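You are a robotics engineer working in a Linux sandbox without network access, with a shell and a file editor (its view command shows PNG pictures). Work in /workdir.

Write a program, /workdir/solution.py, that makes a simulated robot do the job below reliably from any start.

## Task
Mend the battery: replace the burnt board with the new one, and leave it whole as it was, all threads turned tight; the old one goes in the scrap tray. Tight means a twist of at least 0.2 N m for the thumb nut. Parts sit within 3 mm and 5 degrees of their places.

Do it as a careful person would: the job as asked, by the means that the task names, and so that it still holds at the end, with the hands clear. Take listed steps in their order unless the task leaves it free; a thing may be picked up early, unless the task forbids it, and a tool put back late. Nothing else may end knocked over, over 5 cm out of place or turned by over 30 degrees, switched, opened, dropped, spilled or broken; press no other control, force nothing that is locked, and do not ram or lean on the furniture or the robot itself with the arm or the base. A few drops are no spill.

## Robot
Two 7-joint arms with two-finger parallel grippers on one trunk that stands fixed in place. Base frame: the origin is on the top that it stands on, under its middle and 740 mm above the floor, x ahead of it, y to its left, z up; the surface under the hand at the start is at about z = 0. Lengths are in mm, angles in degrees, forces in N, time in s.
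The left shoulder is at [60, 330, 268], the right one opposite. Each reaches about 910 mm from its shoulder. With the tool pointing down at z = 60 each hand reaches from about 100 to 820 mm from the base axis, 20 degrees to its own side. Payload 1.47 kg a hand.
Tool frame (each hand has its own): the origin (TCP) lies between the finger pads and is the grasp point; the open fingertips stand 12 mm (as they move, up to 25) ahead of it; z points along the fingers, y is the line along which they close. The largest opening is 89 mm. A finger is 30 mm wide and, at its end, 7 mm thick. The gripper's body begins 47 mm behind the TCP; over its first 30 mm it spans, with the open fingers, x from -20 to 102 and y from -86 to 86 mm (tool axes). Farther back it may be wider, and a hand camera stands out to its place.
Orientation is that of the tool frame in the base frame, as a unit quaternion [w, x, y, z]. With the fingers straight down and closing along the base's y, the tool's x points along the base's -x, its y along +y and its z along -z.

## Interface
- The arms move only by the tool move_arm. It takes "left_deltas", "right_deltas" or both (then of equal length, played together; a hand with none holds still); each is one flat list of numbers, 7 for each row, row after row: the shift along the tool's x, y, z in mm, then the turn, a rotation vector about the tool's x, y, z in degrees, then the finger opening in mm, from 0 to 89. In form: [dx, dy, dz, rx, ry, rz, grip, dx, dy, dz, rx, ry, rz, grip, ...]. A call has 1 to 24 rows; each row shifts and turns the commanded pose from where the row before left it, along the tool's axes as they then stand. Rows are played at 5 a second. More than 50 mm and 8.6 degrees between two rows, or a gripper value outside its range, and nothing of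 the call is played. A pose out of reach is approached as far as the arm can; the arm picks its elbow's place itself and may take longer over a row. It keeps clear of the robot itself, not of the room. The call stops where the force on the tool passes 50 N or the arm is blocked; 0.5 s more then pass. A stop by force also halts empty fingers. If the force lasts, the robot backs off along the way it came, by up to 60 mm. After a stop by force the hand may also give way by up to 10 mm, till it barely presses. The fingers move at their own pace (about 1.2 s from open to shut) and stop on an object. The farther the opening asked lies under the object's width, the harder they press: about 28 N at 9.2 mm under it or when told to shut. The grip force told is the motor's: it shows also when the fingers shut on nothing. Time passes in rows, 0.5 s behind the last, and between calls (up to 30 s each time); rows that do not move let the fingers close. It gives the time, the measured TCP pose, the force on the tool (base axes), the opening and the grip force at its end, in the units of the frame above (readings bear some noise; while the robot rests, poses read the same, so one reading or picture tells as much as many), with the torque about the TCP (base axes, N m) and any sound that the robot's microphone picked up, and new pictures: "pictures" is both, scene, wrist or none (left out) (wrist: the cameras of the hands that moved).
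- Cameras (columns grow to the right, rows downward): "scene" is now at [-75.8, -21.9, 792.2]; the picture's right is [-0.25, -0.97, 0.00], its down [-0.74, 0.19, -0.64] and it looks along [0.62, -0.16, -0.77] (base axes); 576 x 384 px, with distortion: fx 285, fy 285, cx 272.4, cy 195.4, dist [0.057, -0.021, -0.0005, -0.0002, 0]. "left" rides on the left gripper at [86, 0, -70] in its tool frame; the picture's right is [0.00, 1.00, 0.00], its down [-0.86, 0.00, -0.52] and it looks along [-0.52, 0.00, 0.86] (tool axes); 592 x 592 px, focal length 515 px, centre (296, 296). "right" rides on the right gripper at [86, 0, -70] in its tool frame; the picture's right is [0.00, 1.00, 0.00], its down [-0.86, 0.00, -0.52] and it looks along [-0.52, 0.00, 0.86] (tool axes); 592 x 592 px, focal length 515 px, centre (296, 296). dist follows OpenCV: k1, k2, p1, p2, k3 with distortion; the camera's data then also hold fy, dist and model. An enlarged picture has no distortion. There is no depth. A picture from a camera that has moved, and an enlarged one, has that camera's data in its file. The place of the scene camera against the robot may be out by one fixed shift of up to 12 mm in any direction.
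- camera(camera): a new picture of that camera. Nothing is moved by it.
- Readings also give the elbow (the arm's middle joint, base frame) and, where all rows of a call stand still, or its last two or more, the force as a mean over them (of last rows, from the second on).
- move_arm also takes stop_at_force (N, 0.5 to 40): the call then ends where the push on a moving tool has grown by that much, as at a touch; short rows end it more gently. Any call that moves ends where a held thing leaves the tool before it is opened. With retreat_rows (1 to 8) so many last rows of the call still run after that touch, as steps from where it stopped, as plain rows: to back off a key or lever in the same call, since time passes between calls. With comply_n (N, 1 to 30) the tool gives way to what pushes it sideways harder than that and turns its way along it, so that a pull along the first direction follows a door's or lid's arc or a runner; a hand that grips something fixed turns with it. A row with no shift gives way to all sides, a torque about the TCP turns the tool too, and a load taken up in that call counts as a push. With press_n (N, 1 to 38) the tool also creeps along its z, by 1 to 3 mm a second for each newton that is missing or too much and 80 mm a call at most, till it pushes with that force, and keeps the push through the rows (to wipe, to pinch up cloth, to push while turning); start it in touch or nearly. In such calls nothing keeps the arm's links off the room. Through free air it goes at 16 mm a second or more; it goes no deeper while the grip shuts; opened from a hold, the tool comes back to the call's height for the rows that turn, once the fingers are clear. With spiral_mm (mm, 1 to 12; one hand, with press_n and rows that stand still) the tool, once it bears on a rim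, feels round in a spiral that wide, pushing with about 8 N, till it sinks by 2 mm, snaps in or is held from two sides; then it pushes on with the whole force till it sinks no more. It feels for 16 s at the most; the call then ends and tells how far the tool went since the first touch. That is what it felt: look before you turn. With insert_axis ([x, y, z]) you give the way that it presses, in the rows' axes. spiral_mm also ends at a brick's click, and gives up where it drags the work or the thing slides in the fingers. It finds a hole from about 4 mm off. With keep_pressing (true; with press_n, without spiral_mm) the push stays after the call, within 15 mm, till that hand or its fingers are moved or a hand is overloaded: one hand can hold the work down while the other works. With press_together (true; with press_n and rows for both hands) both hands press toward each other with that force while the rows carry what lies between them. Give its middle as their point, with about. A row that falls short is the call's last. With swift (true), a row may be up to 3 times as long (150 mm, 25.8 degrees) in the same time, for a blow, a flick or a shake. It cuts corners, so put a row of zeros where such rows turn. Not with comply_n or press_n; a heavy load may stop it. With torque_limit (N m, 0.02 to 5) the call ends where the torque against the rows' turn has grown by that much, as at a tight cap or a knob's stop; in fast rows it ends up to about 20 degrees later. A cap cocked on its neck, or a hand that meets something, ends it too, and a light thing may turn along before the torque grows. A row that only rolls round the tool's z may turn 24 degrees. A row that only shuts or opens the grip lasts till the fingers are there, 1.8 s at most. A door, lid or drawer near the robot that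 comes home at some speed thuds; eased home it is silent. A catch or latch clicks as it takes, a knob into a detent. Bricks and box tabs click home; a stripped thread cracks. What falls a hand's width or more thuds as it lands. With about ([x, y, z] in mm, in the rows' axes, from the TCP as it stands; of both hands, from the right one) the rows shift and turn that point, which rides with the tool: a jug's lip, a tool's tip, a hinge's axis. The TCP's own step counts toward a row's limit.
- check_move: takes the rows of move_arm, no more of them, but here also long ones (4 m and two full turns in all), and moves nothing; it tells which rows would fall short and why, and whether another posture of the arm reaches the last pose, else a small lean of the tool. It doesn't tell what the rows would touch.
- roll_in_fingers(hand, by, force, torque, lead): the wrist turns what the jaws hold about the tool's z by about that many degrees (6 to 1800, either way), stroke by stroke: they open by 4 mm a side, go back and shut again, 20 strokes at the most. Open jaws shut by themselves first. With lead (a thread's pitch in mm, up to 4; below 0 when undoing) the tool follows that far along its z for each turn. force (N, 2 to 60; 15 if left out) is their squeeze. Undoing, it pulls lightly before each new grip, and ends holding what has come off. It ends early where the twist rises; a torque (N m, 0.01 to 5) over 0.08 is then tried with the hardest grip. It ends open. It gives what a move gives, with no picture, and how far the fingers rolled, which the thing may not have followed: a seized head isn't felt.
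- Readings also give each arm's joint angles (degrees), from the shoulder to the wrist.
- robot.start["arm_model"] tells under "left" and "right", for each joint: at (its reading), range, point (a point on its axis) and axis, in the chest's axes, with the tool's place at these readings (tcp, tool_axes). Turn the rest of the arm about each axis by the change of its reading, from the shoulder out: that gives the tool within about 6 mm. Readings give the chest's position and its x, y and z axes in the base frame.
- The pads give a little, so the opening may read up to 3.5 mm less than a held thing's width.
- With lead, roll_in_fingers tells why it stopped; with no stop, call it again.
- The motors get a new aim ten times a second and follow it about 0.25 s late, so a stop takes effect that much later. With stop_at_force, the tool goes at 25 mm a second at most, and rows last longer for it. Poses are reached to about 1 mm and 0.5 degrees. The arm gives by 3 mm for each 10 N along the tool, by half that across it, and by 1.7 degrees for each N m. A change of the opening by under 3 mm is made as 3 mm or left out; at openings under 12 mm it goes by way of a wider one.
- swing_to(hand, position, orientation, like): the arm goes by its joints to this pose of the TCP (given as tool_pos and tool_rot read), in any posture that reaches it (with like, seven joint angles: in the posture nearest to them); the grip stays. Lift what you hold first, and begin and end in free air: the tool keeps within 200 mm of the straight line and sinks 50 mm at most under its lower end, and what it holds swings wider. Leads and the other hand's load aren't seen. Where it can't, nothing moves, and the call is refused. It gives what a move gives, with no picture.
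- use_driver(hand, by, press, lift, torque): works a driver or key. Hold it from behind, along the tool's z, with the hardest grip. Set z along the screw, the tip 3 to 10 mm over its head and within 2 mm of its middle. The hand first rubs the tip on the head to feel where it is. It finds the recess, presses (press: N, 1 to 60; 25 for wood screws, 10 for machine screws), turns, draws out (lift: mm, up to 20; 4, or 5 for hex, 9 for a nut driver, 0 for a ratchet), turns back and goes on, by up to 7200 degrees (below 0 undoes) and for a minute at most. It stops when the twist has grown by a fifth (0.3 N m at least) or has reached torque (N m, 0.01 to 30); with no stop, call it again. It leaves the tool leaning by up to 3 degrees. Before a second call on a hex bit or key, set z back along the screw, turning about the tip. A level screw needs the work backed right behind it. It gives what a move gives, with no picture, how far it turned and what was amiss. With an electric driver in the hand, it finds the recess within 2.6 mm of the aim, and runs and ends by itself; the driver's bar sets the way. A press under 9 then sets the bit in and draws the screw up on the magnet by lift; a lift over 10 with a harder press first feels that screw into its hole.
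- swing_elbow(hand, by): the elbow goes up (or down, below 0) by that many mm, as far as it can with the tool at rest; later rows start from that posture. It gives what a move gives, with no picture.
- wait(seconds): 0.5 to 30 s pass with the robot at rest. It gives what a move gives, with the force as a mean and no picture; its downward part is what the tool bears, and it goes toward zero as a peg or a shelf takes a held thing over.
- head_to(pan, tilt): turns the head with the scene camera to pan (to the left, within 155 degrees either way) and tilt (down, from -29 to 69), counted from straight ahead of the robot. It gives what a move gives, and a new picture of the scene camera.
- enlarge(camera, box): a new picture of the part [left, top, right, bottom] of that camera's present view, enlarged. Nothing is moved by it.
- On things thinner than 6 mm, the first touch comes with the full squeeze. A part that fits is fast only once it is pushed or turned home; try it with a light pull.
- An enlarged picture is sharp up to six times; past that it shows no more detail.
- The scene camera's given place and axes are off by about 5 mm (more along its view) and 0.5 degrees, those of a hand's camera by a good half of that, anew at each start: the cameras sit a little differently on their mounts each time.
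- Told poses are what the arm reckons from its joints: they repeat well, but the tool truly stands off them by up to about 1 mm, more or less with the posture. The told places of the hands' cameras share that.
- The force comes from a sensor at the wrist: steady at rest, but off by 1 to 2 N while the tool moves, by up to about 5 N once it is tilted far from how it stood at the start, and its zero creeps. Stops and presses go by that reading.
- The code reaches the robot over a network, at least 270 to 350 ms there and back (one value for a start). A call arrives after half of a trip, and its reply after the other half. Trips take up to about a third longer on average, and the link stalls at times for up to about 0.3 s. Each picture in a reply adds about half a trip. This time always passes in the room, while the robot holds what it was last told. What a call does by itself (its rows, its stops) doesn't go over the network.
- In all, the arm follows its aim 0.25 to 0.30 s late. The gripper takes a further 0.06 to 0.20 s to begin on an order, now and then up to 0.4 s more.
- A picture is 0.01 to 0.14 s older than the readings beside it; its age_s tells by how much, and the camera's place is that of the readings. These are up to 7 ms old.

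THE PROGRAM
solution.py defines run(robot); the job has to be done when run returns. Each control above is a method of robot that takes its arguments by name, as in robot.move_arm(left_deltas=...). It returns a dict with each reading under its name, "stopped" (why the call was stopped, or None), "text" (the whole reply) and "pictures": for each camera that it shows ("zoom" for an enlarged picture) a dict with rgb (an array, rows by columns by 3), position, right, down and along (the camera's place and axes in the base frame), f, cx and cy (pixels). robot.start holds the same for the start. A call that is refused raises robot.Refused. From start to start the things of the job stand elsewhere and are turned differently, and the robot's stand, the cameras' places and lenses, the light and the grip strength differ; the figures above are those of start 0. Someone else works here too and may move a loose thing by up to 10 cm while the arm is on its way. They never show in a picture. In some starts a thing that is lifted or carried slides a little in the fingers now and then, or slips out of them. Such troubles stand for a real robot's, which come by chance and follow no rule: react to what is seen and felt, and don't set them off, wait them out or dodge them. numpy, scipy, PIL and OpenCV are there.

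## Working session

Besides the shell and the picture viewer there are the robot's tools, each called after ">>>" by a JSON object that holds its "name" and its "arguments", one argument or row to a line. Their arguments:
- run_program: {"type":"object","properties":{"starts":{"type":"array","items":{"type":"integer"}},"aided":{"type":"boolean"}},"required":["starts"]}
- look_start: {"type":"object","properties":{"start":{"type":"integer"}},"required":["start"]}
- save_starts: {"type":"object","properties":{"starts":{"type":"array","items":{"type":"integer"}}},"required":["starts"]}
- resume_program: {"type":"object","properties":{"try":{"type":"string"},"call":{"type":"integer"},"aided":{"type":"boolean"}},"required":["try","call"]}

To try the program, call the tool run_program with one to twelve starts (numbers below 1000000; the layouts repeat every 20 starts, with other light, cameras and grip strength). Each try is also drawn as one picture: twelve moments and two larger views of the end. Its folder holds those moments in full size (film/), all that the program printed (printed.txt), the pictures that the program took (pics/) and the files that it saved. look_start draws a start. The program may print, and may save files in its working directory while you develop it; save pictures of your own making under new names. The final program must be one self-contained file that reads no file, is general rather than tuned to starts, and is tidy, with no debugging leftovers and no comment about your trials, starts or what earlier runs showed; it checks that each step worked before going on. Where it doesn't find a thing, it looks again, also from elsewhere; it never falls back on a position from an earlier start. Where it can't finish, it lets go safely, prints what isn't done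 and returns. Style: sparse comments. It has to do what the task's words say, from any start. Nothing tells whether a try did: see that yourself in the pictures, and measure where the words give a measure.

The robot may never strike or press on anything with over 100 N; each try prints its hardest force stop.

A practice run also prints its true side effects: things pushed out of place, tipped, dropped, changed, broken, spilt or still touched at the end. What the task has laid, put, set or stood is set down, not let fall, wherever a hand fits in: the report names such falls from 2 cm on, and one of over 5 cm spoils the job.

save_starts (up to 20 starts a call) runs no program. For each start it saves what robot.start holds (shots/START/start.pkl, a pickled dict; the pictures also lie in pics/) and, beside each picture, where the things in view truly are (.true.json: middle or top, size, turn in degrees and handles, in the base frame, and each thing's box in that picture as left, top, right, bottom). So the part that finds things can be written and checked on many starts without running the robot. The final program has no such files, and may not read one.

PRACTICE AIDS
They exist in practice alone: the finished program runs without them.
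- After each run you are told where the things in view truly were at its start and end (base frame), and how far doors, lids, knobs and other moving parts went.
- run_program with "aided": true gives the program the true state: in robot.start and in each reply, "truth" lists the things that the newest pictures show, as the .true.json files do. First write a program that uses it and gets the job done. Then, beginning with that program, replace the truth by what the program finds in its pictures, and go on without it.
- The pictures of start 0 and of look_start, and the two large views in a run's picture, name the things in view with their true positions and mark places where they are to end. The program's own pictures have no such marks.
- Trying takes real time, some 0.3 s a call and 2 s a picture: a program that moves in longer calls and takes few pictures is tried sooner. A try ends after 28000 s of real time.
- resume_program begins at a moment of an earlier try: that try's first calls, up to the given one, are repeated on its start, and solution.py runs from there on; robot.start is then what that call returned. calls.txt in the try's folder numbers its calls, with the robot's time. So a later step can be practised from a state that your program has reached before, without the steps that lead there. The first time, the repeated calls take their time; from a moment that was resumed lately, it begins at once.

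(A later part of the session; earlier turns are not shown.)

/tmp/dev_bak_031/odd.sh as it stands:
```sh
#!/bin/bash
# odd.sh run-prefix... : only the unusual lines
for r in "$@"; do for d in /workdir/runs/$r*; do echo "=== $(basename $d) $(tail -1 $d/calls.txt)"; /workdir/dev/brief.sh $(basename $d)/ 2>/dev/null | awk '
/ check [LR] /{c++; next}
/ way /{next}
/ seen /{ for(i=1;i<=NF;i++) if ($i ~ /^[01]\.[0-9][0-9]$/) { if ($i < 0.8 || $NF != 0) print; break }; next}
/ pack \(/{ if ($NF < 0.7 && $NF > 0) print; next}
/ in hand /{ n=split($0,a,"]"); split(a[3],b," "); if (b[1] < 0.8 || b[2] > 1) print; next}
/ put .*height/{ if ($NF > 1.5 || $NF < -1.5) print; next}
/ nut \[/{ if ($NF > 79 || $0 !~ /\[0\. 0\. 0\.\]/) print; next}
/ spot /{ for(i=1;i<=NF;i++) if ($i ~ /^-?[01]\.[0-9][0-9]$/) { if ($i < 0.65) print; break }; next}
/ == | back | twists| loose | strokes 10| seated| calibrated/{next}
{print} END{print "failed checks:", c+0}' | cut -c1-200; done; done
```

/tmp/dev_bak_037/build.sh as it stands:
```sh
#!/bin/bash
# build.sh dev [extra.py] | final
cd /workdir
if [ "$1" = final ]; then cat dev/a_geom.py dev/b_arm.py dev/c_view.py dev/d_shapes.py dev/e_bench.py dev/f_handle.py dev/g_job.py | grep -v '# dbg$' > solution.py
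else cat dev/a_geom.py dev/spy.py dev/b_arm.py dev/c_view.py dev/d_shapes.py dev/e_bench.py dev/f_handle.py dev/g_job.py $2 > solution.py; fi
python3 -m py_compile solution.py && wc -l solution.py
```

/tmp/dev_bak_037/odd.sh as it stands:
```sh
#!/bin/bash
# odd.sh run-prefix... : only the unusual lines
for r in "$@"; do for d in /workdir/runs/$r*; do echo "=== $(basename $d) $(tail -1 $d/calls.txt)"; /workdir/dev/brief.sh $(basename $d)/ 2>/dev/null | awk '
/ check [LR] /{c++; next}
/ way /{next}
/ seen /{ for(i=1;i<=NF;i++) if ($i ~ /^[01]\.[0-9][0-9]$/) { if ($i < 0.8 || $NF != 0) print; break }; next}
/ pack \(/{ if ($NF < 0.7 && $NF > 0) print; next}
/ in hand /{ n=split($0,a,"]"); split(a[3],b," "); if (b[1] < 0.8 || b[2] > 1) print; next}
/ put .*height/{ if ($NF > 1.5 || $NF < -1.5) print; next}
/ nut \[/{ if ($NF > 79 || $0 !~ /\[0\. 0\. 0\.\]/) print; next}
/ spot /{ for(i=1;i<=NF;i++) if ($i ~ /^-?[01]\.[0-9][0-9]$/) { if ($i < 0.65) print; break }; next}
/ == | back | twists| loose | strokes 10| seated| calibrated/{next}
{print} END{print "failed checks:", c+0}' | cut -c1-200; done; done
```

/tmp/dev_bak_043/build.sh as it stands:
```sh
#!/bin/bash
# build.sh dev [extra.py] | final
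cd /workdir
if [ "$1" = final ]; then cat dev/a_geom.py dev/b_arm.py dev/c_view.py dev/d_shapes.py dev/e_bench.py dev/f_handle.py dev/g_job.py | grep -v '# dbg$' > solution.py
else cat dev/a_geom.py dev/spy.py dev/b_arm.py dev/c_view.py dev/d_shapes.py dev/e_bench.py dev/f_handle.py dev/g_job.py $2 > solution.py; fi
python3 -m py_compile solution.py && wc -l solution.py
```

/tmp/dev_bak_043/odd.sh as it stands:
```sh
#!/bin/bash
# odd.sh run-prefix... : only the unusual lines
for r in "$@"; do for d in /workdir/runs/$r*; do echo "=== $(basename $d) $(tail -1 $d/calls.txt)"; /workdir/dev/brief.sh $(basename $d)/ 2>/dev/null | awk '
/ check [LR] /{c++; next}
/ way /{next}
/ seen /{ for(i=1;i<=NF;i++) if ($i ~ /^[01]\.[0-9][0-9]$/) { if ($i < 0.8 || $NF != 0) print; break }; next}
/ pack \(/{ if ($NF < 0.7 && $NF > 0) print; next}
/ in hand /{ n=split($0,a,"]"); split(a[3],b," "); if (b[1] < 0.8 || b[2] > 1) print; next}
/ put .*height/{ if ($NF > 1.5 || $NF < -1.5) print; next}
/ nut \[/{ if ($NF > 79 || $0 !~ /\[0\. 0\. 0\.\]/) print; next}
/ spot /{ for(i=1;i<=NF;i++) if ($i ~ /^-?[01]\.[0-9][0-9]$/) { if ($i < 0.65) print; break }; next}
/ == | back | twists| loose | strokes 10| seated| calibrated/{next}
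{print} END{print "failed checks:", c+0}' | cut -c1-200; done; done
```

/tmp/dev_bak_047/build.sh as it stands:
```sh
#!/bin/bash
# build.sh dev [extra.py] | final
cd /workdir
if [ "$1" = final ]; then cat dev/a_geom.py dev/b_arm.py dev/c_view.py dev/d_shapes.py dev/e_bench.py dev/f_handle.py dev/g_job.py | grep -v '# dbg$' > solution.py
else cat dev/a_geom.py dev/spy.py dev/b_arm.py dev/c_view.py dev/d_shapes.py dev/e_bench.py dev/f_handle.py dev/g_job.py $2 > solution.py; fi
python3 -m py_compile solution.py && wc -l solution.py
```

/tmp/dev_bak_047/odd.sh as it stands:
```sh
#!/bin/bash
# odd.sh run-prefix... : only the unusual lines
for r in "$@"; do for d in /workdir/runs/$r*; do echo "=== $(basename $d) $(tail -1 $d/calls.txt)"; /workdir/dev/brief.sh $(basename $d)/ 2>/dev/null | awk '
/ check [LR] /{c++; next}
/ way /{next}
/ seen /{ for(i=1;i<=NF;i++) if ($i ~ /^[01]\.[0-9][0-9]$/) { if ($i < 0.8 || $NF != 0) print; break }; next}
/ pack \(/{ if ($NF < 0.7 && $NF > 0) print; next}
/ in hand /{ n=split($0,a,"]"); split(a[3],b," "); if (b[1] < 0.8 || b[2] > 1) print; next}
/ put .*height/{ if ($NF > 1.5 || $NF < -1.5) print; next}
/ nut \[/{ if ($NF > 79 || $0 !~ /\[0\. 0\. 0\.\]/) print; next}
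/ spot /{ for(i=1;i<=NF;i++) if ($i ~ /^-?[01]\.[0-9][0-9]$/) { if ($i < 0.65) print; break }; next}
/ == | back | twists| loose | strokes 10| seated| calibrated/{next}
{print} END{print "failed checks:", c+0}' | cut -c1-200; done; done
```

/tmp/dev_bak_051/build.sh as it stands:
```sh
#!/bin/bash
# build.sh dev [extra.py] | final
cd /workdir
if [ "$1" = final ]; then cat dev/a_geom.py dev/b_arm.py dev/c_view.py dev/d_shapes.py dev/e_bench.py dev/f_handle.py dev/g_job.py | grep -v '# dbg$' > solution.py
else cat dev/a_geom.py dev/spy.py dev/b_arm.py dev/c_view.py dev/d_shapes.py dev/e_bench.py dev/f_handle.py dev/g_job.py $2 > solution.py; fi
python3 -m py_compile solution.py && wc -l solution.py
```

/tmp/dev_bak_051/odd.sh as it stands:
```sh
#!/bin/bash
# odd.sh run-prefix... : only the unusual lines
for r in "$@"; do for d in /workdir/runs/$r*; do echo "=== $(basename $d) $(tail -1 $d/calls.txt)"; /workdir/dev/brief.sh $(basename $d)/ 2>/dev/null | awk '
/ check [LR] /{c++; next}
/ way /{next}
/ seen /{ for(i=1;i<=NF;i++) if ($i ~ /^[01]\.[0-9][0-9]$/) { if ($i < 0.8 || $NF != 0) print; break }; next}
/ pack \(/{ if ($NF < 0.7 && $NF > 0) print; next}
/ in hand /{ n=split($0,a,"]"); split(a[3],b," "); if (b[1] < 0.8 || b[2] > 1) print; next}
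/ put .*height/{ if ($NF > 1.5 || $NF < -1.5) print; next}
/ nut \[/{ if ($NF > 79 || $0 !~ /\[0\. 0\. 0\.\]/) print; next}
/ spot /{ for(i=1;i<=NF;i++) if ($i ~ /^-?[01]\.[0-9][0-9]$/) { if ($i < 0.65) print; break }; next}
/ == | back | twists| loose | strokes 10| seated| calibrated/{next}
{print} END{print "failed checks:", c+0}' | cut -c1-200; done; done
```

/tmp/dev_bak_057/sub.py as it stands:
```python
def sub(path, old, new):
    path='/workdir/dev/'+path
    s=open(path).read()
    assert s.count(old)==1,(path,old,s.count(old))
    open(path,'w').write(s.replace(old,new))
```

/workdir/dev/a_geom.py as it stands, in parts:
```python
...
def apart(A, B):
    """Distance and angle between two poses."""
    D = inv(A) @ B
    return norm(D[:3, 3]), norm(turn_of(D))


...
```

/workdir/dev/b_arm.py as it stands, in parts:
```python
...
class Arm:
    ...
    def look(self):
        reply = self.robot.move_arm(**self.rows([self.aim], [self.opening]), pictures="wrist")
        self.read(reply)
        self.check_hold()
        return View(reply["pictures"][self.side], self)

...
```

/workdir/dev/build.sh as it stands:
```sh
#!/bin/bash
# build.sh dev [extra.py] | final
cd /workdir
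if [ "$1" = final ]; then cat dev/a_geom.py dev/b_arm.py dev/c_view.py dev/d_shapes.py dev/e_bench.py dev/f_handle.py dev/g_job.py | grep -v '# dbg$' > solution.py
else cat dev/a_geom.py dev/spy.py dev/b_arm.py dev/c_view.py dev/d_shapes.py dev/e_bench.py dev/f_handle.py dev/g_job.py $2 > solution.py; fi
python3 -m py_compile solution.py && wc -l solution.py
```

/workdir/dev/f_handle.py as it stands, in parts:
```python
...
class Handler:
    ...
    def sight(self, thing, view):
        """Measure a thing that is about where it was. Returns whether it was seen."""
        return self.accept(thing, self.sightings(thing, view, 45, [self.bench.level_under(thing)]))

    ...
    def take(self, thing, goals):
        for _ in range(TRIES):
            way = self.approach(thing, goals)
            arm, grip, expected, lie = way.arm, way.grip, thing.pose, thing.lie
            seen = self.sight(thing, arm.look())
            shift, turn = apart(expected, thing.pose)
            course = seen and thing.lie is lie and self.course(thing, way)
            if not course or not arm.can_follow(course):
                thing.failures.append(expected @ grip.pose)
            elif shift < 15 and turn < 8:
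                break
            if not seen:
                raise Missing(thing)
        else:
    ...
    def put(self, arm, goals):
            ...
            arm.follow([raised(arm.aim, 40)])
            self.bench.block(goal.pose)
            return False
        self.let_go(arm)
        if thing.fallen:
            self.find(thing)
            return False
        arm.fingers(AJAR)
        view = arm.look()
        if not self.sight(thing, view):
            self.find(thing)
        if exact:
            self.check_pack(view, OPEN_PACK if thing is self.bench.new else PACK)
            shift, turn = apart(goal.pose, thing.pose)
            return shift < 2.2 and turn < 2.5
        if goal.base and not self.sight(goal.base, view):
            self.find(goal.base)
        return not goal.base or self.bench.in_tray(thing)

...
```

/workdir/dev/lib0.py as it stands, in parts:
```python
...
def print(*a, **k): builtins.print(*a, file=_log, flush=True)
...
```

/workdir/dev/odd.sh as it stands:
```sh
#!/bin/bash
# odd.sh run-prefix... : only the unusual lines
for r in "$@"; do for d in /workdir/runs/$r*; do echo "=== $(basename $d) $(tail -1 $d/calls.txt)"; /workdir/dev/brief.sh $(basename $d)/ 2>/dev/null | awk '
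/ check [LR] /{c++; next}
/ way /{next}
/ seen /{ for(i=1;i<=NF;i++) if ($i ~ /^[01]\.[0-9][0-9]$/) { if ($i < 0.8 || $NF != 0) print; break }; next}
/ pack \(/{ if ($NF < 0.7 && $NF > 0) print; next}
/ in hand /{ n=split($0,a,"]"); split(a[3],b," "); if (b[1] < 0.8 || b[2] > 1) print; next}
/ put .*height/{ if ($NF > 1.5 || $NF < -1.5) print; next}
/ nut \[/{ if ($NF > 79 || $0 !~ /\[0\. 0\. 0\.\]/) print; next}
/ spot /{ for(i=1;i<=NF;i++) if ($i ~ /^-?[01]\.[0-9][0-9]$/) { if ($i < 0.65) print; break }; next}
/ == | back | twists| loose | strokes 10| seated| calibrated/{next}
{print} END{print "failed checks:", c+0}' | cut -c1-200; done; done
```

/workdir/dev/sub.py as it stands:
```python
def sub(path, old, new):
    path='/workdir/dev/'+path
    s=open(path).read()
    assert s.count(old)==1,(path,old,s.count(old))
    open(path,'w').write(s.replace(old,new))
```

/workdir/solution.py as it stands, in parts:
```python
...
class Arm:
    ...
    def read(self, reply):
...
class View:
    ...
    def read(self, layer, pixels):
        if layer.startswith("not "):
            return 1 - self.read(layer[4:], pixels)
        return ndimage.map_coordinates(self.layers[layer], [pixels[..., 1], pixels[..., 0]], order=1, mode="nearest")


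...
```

```bash
cd /workdir && grep -v "sight " runs/065_start469/log.txt | grep -E "^==|seen thumb|MISSING|thud|spot thumb|way thumb.*z [0-9]|thumbn| put thumb" | awk '/thumbn/{match($0,/\(thumbn[^)]*\)( \(thumbn[^)]*\))?/); t=substr($0,RSTART,RLENGTH); next} {if (t) print "      T",t; t=""; print}' | cut -c1-120 | tail -n +91 | head -60; grep -c MISSING runs/065_start4*/log.txt; dev/odd.sh 065_start466 065_start477 | cut -c1-150 | head -50
```

```text
   way thumb nut right 9.6 grip -60/10 (540.0 -180.0 0.0|0.1 0.0) rolls 79 81 stretch 512 420 z 97
   seen thumb nut 0.35 (635.3 -173.4 0.0|35.3 0.0) 0
   MISSING thumb nut
   seen thumb nut 0.45 (636.0 -172.4 0.0|26.4 0.0) 0
   seen thumb nut 1.00 (634.9 -173.1 0.0|30.9 0.0) 0
   way thumb nut right 9.6 grip 120/40 (520.0 -160.0 0.0|-89.9 0.0) rolls -115 -21 stretch 586 286 z 85
   seen thumb nut 0.59 (603.1 -162.3 -0.1|-82.2 0.0) 2
   way thumb nut right 24.1 grip -0/-20 (500.0 -220.0 0.0|0.1 0.0) rolls 90 12 stretch 485 470 z 96
   seen thumb nut 0.93 (634.8 -173.3 -0.0|0.0 0.0) 0
   way thumb nut right 11.3 grip 150/0 (540.0 -200.0 0.0|-179.9 0.0) rolls -135 46 stretch 525 416 z 96
   seen thumb nut 0.88 (634.7 -173.1 0.1|30.9 0.0) 0
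   way thumb nut right 11.3 grip 150/0 (540.0 -200.0 0.0|-179.9 0.0) rolls -135 46 stretch 525 416 z 96
      T (thumbn,[539,-199,8],-44,0)
   put thumb nut [0. 0. 0.] height 0.24
   seen thumb nut 0.90 (539.9 -199.3 0.1|-0.0 0.0) 0
   way thumb nut right 0.0 grip 0/0 (501.8 -39.4 78.0|0.1 0.0) rolls 15 33 stretch 421 461 z 158
   seen thumb nut 0.88 (540.2 -199.2 0.1|-0.0 0.0) 0
   way thumb nut right 0.0 grip 0/0 (501.8 -39.4 78.0|0.1 0.0) rolls 15 33 stretch 422 461 z 158
      T (thumbn,[501,-39,79],97,0)
== screw a thumb nut on tight
   way thumb nut right 0.0 grip -90/0 (641.2 -38.6 78.0|0.1 0.0) rolls 107 117 stretch 509 580 z 162
   seen thumb nut 0.85 (602.8 -162.5 -0.4|-82.4 0.0) 2
   way thumb nut right 9.3 grip 0/0 (580.0 -220.0 0.0|0.1 0.0) rolls 99 12 stretch 492 458 z 97
   seen thumb nut 0.86 (602.7 -162.6 -0.5|-82.2 0.0) 2
   way thumb nut right 9.3 grip 0/0 (580.0 -220.0 0.0|0.1 0.0) rolls 99 12 stretch 492 458 z 97
      T (thumbn,[582,-220,13],-90,90)
   put thumb nut [0. 0. 0.] height -0.60
   seen thumb nut 0.93 (581.2 -218.9 -0.1|0.1 0.0) 2
   way thumb nut right 1.2 grip 0/35 (580.0 -220.0 0.0|0.1 0.0) rolls 21 11 stretch 336 546 z 94
   seen thumb nut 0.82 (581.0 -219.5 -0.0|0.0 0.0) 2
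   way thumb nut right 1.2 grip 0/35 (580.0 -220.0 0.0|0.1 0.0) rolls 21 11 stretch 335 546 z 94
      T (thumbn,[572,-219,14],-128,35)
   put thumb nut [0. 0. 0.] height 0.15
      T (thumbn,[583,-216,8],-132,0)
   seen thumb nut 1.00 (584.4 -215.4 0.0|-0.0 0.0) 0
   way thumb nut right 0.0 grip 0/0 (641.2 -38.6 78.0|0.1 0.0) rolls 12 27 stretch 461 580 z 158
   seen thumb nut 0.86 (584.3 -216.0 0.1|-0.0 0.0) 0
   way thumb nut right 0.0 grip 0/0 (641.2 -38.6 78.0|0.1 0.0) rolls 12 27 stretch 461 580 z 158
      T (thumbn,[641,-39,79],2,0)
== check the closed pack
   seen thumb nut 0.90 (502.0 -38.5 72.2|0.0 0.0) 0
   seen thumb nut 1.04 (642.3 -37.9 77.6|0.0 0.0) 0
runs/065_start460/log.txt:0
runs/065_start461/log.txt:0
runs/065_start463/log.txt:1
runs/065_start464/log.txt:0
runs/065_start465/log.txt:0
runs/065_start466/log.txt:2
runs/065_start468/log.txt:0
runs/065_start469/log.txt:8
runs/065_start470/log.txt:0
runs/065_start472/log.txt:0
runs/065_start473/log.txt:1
runs/065_start477/log.txt:3
=== 065_start466 488 895.1 s move_arm
#64 put thumb nut [0. 0. 0.] height 1.52
#117 put thumb nut [0. 0. 0.] height 2.13
#136 in hand hatch [ 0.77 -0.15 0.31] [ 0.04 -0.13 0.04] 0.82 6 (640.1 240.0 70.0|150.2 0.4)
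#213 in hand hatch [-0.4 0.4 -3.29] [ 0.25 0.59 -0.05] 0.78 6 (528.3 41.5 134.2|-179.9 0.5)
#268 turns 6.04
#349 MISSING thumb nut
#366 move_ L t684 n15 g13.2 p[466.4,178.8,156.7] yaw24.2 tilt0.2 q[37,-1,-16,131,0,50,44] F[-0.1,-0.2,0.2] Mz0.02 gap13.3/0 heard: thud / stopped in r
#366 MISSING thumb nut
#413 turns 6.04
#486 closed 0.94
failed checks: 0
=== 065_start477 504 977.5 s move_arm
#1 spot scrap tray 0.15 (700.0 -280.0 0.0|7.6 0.0)
#194 seen scrap tray 0.77 (171.4 -471.8 -0.0|75.8 0.0) 0
#205 put burnt board [0. 0. 0.] height 1.70
#244 move_ R t490 n2 g0.0 p[279.2,140.4,85.3] yaw29.7 tilt0.4 q[-86,-23,149,115,16,45,23] F[0.0,0.2,0.0] Mz0.01 gap0.0/20 stopped in row 2 (right hand
#244 MISSING hatch
#257 MISSING hatch
#299 move_ L t582 n24 g13.2 p[184.4,-117.2,154.6] yaw-121.2 tilt0.1 q[36,5,38,124,-3,51,-43] F[-0.5,0.2,-0.2] Mz-0.01 gap13.3/0 heard: thud / stopped 
#299 MISSING thumb nut
#303 seen thumb nut 0.89 (136.8 -177.7 -0.0|54.2 0.0) 2
#314 seen thumb nut 0.73 (137.0 -178.1 0.1|54.0 0.0) 2
#335 seen thumb nut 0.93 (105.0 -147.8 0.0|-149.7 0.0) 2
#338 seen thumb nut 0.81 (103.8 -147.5 0.0|-150.3 0.0) 2
#411 turns 6.01
#479 turns 6.02
#502 closed 0.95
failed checks: 9
```

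```bash
cd /workdir/dev && python3 - <<'E'
from sub import sub
sub('f_handle.py','''            seen = self.sight(thing, arm.look())
            shift, turn''','''            view = arm.look()
            for twin in self.bench.nuts:  # one that lies this close may have been knocked by the other
                if thing in self.bench.nuts and twin is not thing and apart(twin.pose, expected)[0] < 58:
                    self.sight(twin, view)
            seen = self.sight(thing, view)
            shift, turn''')
E
cd .. && dev/build.sh dev
```

```text
1850 solution.py
```

>>> {"name": "run_program", "arguments": {
  "starts": [471,474,475,476,478,479,482,484,486,487,491,497],
  "aided": true
}}

```text
start 471: the program ran to its end; ended at 862 s after 413 calls; force stops 0; side effects: none; picture: runs/066_start471/film.png
truly, at the start (base frame, mm): service hatch middle [260.0, 230.0, 79.0], turned -90.0 degrees; thumb nut middle [260.0, 300.0, 79.0], turned -90.0 degrees; thumb nut middle [260.0, 160.0, 79.0], turned -90.0 degrees; scrap top [164.0, -11.0, 4.0], turned -116.0 degrees; leaflet middle [512.0, 282.0, 133.0], turned -92.0 degrees; scooter pack middle [260.0, 260.0, 44.0], turned -90.0 degrees; scrap tray middle [164.0, -11.0, 15.0], turned -116.0 degrees
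truly, at the end (base frame, mm): service hatch middle [260.0, 231.0, 78.0], turned -90.0 degrees; thumb nut middle [260.0, 300.0, 79.0], turned 46.0 degrees; thumb nut middle [260.0, 160.0, 79.0], turned -101.0 degrees; burnt board middle [164.0, -12.0, 12.0], turned 64.0 degrees; scrap top [164.0, -11.0, 4.0], turned -116.0 degrees; scooter pack middle [260.0, 260.0, 44.0], turned -90.0 degrees; leaflet middle [512.0, 282.0, 133.0], turned -92.0 degrees; scrap tray middle [164.0, -11.0, 15.0], turned -116.0 degrees
The new board is in, the pack is closed with both nuts tight, and the burnt board is in the tray.

start 474: the program ran to its end; ended at 844 s after 383 calls; force stops 0; side effects: none; picture: runs/066_start474/film.png
truly, at the start (base frame, mm): new board middle [186.0, 286.0, 8.0], turned 72.0 degrees; service hatch middle [260.0, 30.0, 79.0], turned -90.0 degrees; thumb nut middle [260.0, 100.0, 79.0], turned -90.0 degrees; thumb nut middle [260.0, -40.0, 79.0], turned -90.0 degrees; scrap top [250.0, -250.0, 4.0], turned -82.0 degrees; leaflet middle [515.0, -17.0, 133.0], turned -105.0 degrees; scrap tray middle [250.0, -250.0, 15.0], turned -82.0 degrees; scooter pack middle [260.0, 60.0, 44.0], turned -90.0 degrees
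truly, at the end (base frame, mm): service hatch middle [260.0, 30.0, 78.0], turned -90.0 degrees; thumb nut middle [261.0, 99.0, 79.0], turned -23.0 degrees; thumb nut middle [261.0, -41.0, 79.0], turned -39.0 degrees; burnt board middle [249.0, -244.0, 12.0], turned -81.0 degrees; scrap top [250.0, -250.0, 4.0], turned -82.0 degrees; scooter pack middle [261.0, 59.0, 44.0], turned -90.0 degrees; leaflet middle [515.0, -17.0, 133.0], turned -105.0 degrees; scrap tray middle [250.0, -250.0, 15.0], turned -82.0 degrees
The new board is in, the pack is closed with both nuts tight, and the burnt board is in the tray.

start 475: the program ran to its end; ended at 812 s after 390 calls; force stops 0; side effects: none; picture: runs/066_start475/film.png
truly, at the start (base frame, mm): new board middle [157.0, 210.0, 8.0], turned -151.0 degrees; service hatch middle [260.0, -70.0, 79.0], turned -90.0 degrees; thumb nut middle [260.0, 0.0, 79.0], turned -90.0 degrees; thumb nut middle [260.0, -140.0, 79.0], turned -90.0 degrees; scrap top [260.0, -329.0, 4.0], turned -99.0 degrees; leaflet middle [544.0, -130.0, 133.0], turned -84.0 degrees; scrap tray middle [260.0, -329.0, 15.0], turned -99.0 degrees; scooter pack middle [260.0, -40.0, 44.0], turned -90.0 degrees
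truly, at the end (base frame, mm): service hatch middle [260.0, -71.0, 78.0], turned -90.0 degrees; thumb nut middle [260.0, 0.0, 79.0], turned -36.0 degrees; thumb nut middle [260.0, -140.0, 79.0], turned -48.0 degrees; burnt board middle [261.0, -322.0, 12.0], turned -99.0 degrees; scrap top [260.0, -329.0, 4.0], turned -99.0 degrees; scooter pack middle [260.0, -40.0, 44.0], turned -90.0 degrees; leaflet middle [544.0, -130.0, 133.0], turned -84.0 degrees; scrap tray middle [260.0, -329.0, 15.0], turned -99.0 degrees
The new board is in, the pack is closed with both nuts tight, and the burnt board is in the tray.

start 476: the program ran to its end; ended at 729 s after 356 calls; force stops 0; side effects: none; picture: runs/066_start476/film.png
truly, at the start (base frame, mm): new board middle [467.0, -246.0, 8.0], turned -161.0 degrees; service hatch middle [570.0, -40.0, 79.0], turned 0.0 degrees; thumb nut middle [500.0, -40.0, 79.0], turned 0.0 degrees; thumb nut middle [640.0, -40.0, 79.0], turned 0.0 degrees; scrap top [832.0, -117.0, 4.0], turned -21.0 degrees; leaflet middle [682.0, 213.0, 133.0], turned -21.0 degrees; scooter pack middle [540.0, -40.0, 44.0], turned 0.0 degrees
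truly, at the end (base frame, mm): service hatch middle [570.0, -40.0, 78.0], turned 0.0 degrees; thumb nut middle [500.0, -40.0, 79.0], turned 12.0 degrees; thumb nut middle [640.0, -40.0, 79.0], turned 19.0 degrees; burnt board middle [831.0, -116.0, 12.0], turned -21.0 degrees; scrap top [832.0, -117.0, 4.0], turned -21.0 degrees; scooter pack middle [540.0, -40.0, 44.0], turned 0.0 degrees; leaflet middle [682.0, 213.0, 133.0], turned -21.0 degrees; scrap tray middle [832.0, -117.0, 15.0], turned -21.0 degrees
The new board is in, the pack is closed with both nuts tight, and the burnt board is in the tray.

start 478: the program ran to its end; ended at 886 s after 481 calls; force stops 0; side effects: none; picture: runs/066_start478/film.png
truly, at the start (base frame, mm): new board middle [224.0, 428.0, 8.0], turned -143.0 degrees; service hatch middle [260.0, 130.0, 79.0], turned -90.0 degrees; thumb nut middle [260.0, 200.0, 79.0], turned -90.0 degrees; thumb nut middle [260.0, 60.0, 79.0], turned -90.0 degrees; scrap top [152.0, -72.0, 4.0], turned -86.0 degrees; leaflet middle [506.0, 106.0, 133.0], turned -91.0 degrees; scooter pack middle [260.0, 160.0, 44.0], turned -90.0 degrees; scrap tray middle [152.0, -72.0, 15.0], turned -86.0 degrees
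truly, at the end (base frame, mm): service hatch middle [260.0, 130.0, 78.0], turned -90.0 degrees; thumb nut middle [260.0, 199.0, 79.0], turned 13.0 degrees; thumb nut middle [259.0, 59.0, 79.0], turned -76.0 degrees; burnt board middle [152.0, -67.0, 12.0], turned -86.0 degrees; scrap top [152.0, -72.0, 4.0], turned -86.0 degrees; scooter pack middle [259.0, 159.0, 44.0], turned -90.0 degrees; leaflet middle [506.0, 106.0, 133.0], turned -91.0 degrees; scrap tray middle [152.0, -72.0, 15.0], turned -86.0 degrees
The new board is in, the pack is closed with both nuts tight, and the burnt board is in the tray.

start 479: the program ran to its end; ended at 756 s after 370 calls; force stops 0; side effects: none; picture: runs/066_start479/film.png
truly, at the start (base frame, mm): new board middle [246.0, 323.0, 8.0], turned -79.0 degrees; service hatch middle [260.0, 30.0, 79.0], turned -90.0 degrees; thumb nut middle [260.0, 100.0, 79.0], turned -90.0 degrees; thumb nut middle [260.0, -40.0, 79.0], turned -90.0 degrees; scrap top [262.0, -259.0, 4.0], turned -123.0 degrees; leaflet middle [527.0, 44.0, 133.0], turned -94.0 degrees; scooter pack middle [260.0, 60.0, 44.0], turned -90.0 degrees; scrap tray middle [262.0, -259.0, 15.0], turned -123.0 degrees
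truly, at the end (base frame, mm): service hatch middle [260.0, 30.0, 78.0], turned -90.0 degrees; thumb nut middle [260.0, 100.0, 79.0], turned -73.0 degrees; thumb nut middle [260.0, -40.0, 79.0], turned -37.0 degrees; burnt board middle [264.0, -258.0, 12.0], turned -123.0 degrees; scrap top [262.0, -259.0, 4.0], turned -123.0 degrees; scooter pack middle [260.0, 60.0, 44.0], turned -90.0 degrees; leaflet middle [527.0, 44.0, 133.0], turned -94.0 degrees; scrap tray middle [262.0, -259.0, 15.0], turned -123.0 degrees
The new board is in, the pack is closed with both nuts tight, and the burnt board is in the tray.

start 482: the program ran to its end; ended at 962 s after 528 calls; force stops 0; side effects: none; picture: runs/066_start482/film.png
truly, at the start (base frame, mm): new board middle [170.0, 247.0, 8.0], turned 87.0 degrees; service hatch middle [260.0, -70.0, 79.0], turned -90.0 degrees; thumb nut middle [260.0, 0.0, 79.0], turned -90.0 degrees; thumb nut middle [260.0, -140.0, 79.0], turned -90.0 degrees; scrap top [327.0, -346.0, 4.0], turned -123.0 degrees; leaflet middle [555.0, -210.0, 133.0], turned -84.0 degrees; scrap tray middle [327.0, -346.0, 15.0], turned -123.0 degrees; scooter pack middle [260.0, -40.0, 44.0], turned -90.0 degrees
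truly, at the end (base frame, mm): service hatch middle [261.0, -70.0, 78.0], turned -90.0 degrees; thumb nut middle [261.0, -1.0, 79.0], turned -67.0 degrees; thumb nut middle [260.0, -141.0, 79.0], turned -78.0 degrees; burnt board middle [327.0, -349.0, 12.0], turned 57.0 degrees; scrap top [327.0, -346.0, 4.0], turned -123.0 degrees; scooter pack middle [261.0, -41.0, 44.0], turned -90.0 degrees; leaflet middle [555.0, -210.0, 133.0], turned -84.0 degrees; scrap tray middle [327.0, -346.0, 15.0], turned -123.0 degrees
The new board is in, the pack is closed with both nuts tight, and the burnt board is in the tray.

start 484: the program ran to its end; ended at 799 s after 377 calls; force stops 0; side effects: none; picture: runs/066_start484/film.png
truly, at the start (base frame, mm): new board middle [43.0, 207.0, 8.0], turned -151.0 degrees; service hatch middle [260.0, -20.0, 79.0], turned -90.0 degrees; thumb nut middle [260.0, 50.0, 79.0], turned -90.0 degrees; thumb nut middle [260.0, -90.0, 79.0], turned -90.0 degrees; scrap top [268.0, -262.0, 4.0], turned -79.0 degrees; leaflet middle [565.0, -12.0, 133.0], turned -78.0 degrees; scooter pack middle [260.0, 10.0, 44.0], turned -90.0 degrees; scrap tray middle [268.0, -262.0, 15.0], turned -79.0 degrees
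truly, at the end (base frame, mm): new board middle [261.0, -20.0, 58.0], turned -90.0 degrees; service hatch middle [260.0, -20.0, 78.0], turned -90.0 degrees; thumb nut middle [260.0, 50.0, 79.0], turned 102.0 degrees; thumb nut middle [260.0, -90.0, 79.0], turned -162.0 degrees; burnt board middle [268.0, -264.0, 12.0], turned -79.0 degrees; scrap top [268.0, -262.0, 4.0], turned -79.0 degrees; scooter pack middle [260.0, 10.0, 44.0], turned -90.0 degrees; leaflet middle [565.0, -12.0, 133.0], turned -78.0 degrees; scrap tray middle [268.0, -262.0, 15.0], turned -79.0 degrees
The new board is in, the pack is closed with both nuts tight, and the burnt board is in the tray.

start 486: the program ran to its end; ended at 741 s after 363 calls; force stops 0; side effects: none; picture: runs/066_start486/film.png
truly, at the start (base frame, mm): new board middle [835.0, 110.0, 8.0], turned 108.0 degrees; service hatch middle [530.0, 40.0, 79.0], turned 180.0 degrees; thumb nut middle [600.0, 40.0, 79.0], turned 180.0 degrees; thumb nut middle [460.0, 40.0, 79.0], turned 180.0 degrees; scrap top [250.0, 99.0, 4.0], turned -146.0 degrees; leaflet middle [604.0, -224.0, 133.0], turned -160.0 degrees; scooter pack middle [560.0, 40.0, 44.0], turned 180.0 degrees; scrap tray middle [250.0, 99.0, 15.0], turned -146.0 degrees
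truly, at the end (base frame, mm): service hatch middle [530.0, 40.0, 78.0], turned 180.0 degrees; thumb nut middle [600.0, 40.0, 79.0], turned -162.0 degrees; thumb nut middle [460.0, 40.0, 79.0], turned -78.0 degrees; burnt board middle [247.0, 97.0, 12.0], turned 34.0 degrees; scrap top [250.0, 99.0, 4.0], turned -146.0 degrees; scooter pack middle [560.0, 40.0, 44.0], turned 180.0 degrees; leaflet middle [604.0, -224.0, 133.0], turned -160.0 degrees; scrap tray middle [250.0, 99.0, 15.0], turned -146.0 degrees
The new board is in, the pack is closed with both nuts tight, and the burnt board is in the tray.

start 487: the program ran to its end; ended at 827 s after 409 calls; force stops 0; side effects: none; picture: runs/066_start487/film.png
truly, at the start (base frame, mm): new board middle [197.0, 135.0, 8.0], turned 133.0 degrees; service hatch middle [260.0, -120.0, 79.0], turned -90.0 degrees; thumb nut middle [260.0, -50.0, 79.0], turned -90.0 degrees; thumb nut middle [260.0, -190.0, 79.0], turned -90.0 degrees; leaflet middle [509.0, -139.0, 133.0], turned -82.0 degrees; scooter pack middle [260.0, -90.0, 44.0], turned -90.0 degrees; scrap tray middle [214.0, -356.0, 15.0], turned -96.0 degrees
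truly, at the end (base frame, mm): service hatch middle [260.0, -119.0, 78.0], turned -90.0 degrees; thumb nut middle [260.0, -49.0, 79.0], turned -63.0 degrees; thumb nut middle [259.0, -189.0, 79.0], turned -70.0 degrees; burnt board middle [217.0, -333.0, 12.0], turned -96.0 degrees; scrap top [214.0, -356.0, 4.0], turned -96.0 degrees; scooter pack middle [260.0, -89.0, 44.0], turned -90.0 degrees; leaflet middle [509.0, -139.0, 133.0], turned -82.0 degrees; scrap tray middle [214.0, -356.0, 15.0], turned -96.0 degrees
The new board is in, the pack is closed with both nuts tight, and the burnt board is in the tray.

start 491: the program ran to its end; ended at 1012 s after 568 calls; force stops 0; side effects: none; picture: runs/066_start491/film.png
truly, at the start (base frame, mm): service hatch middle [260.0, 230.0, 79.0], turned -90.0 degrees; thumb nut middle [260.0, 300.0, 79.0], turned -90.0 degrees; thumb nut middle [260.0, 160.0, 79.0], turned -90.0 degrees; scrap top [164.0, -11.0, 4.0], turned -116.0 degrees; leaflet middle [512.0, 282.0, 133.0], turned -92.0 degrees; scooter pack middle [260.0, 260.0, 44.0], turned -90.0 degrees; scrap tray middle [164.0, -11.0, 15.0], turned -116.0 degrees
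truly, at the end (base frame, mm): service hatch middle [261.0, 230.0, 78.0], turned -90.0 degrees; thumb nut middle [260.0, 301.0, 79.0], turned 45.0 degrees; thumb nut middle [261.0, 161.0, 79.0], turned 70.0 degrees; burnt board middle [164.0, -11.0, 12.0], turned 64.0 degrees; scrap top [164.0, -11.0, 4.0], turned -116.0 degrees; scooter pack middle [261.0, 261.0, 44.0], turned -90.0 degrees; leaflet middle [512.0, 282.0, 133.0], turned -92.0 degrees; scrap tray middle [164.0, -11.0, 15.0], turned -116.0 degrees
The new board is in, the pack is closed with both nuts tight, and the burnt board is in the tray.

start 497: the program ran to its end; ended at 826 s after 403 calls; force stops 0; side effects: none; picture: runs/066_start497/film.png
truly, at the start (base frame, mm): new board middle [204.0, 217.0, 8.0], turned 25.0 degrees; service hatch middle [260.0, -170.0, 79.0], turned -90.0 degrees; thumb nut middle [260.0, -100.0, 79.0], turned -90.0 degrees; thumb nut middle [260.0, -240.0, 79.0], turned -90.0 degrees; leaflet middle [453.0, -125.0, 133.0], turned -96.0 degrees; scooter pack middle [260.0, -140.0, 44.0], turned -90.0 degrees
truly, at the end (base frame, mm): service hatch middle [260.0, -169.0, 78.0], turned -90.0 degrees; thumb nut middle [260.0, -99.0, 79.0], turned -77.0 degrees; thumb nut middle [260.0, -239.0, 79.0], turned -137.0 degrees; burnt board middle [170.0, -478.0, 12.0], turned -104.0 degrees; scrap top [170.0, -478.0, 4.0], turned -104.0 degrees; scooter pack middle [260.0, -139.0, 44.0], turned -90.0 degrees; leaflet middle [453.0, -125.0, 133.0], turned -96.0 degrees; scrap tray middle [170.0, -478.0, 15.0], turned -104.0 degrees
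The new board is in, the pack is closed with both nuts tight, and the burnt board is in the tray.
```

```bash
cd /workdir && dev/build.sh final && wc -l solution.py && awk 'length>120' solution.py | head && grep -nE 'log\(|spy|truth|show\(|traceback|open\(|dbg' solution.py; python3 -c "import ast;ast.parse(open('solution.py').read());print('ok')"; cp solution.py tmp/final_v4.py
```

```text
1796 solution.py
1796 solution.py
ok
```

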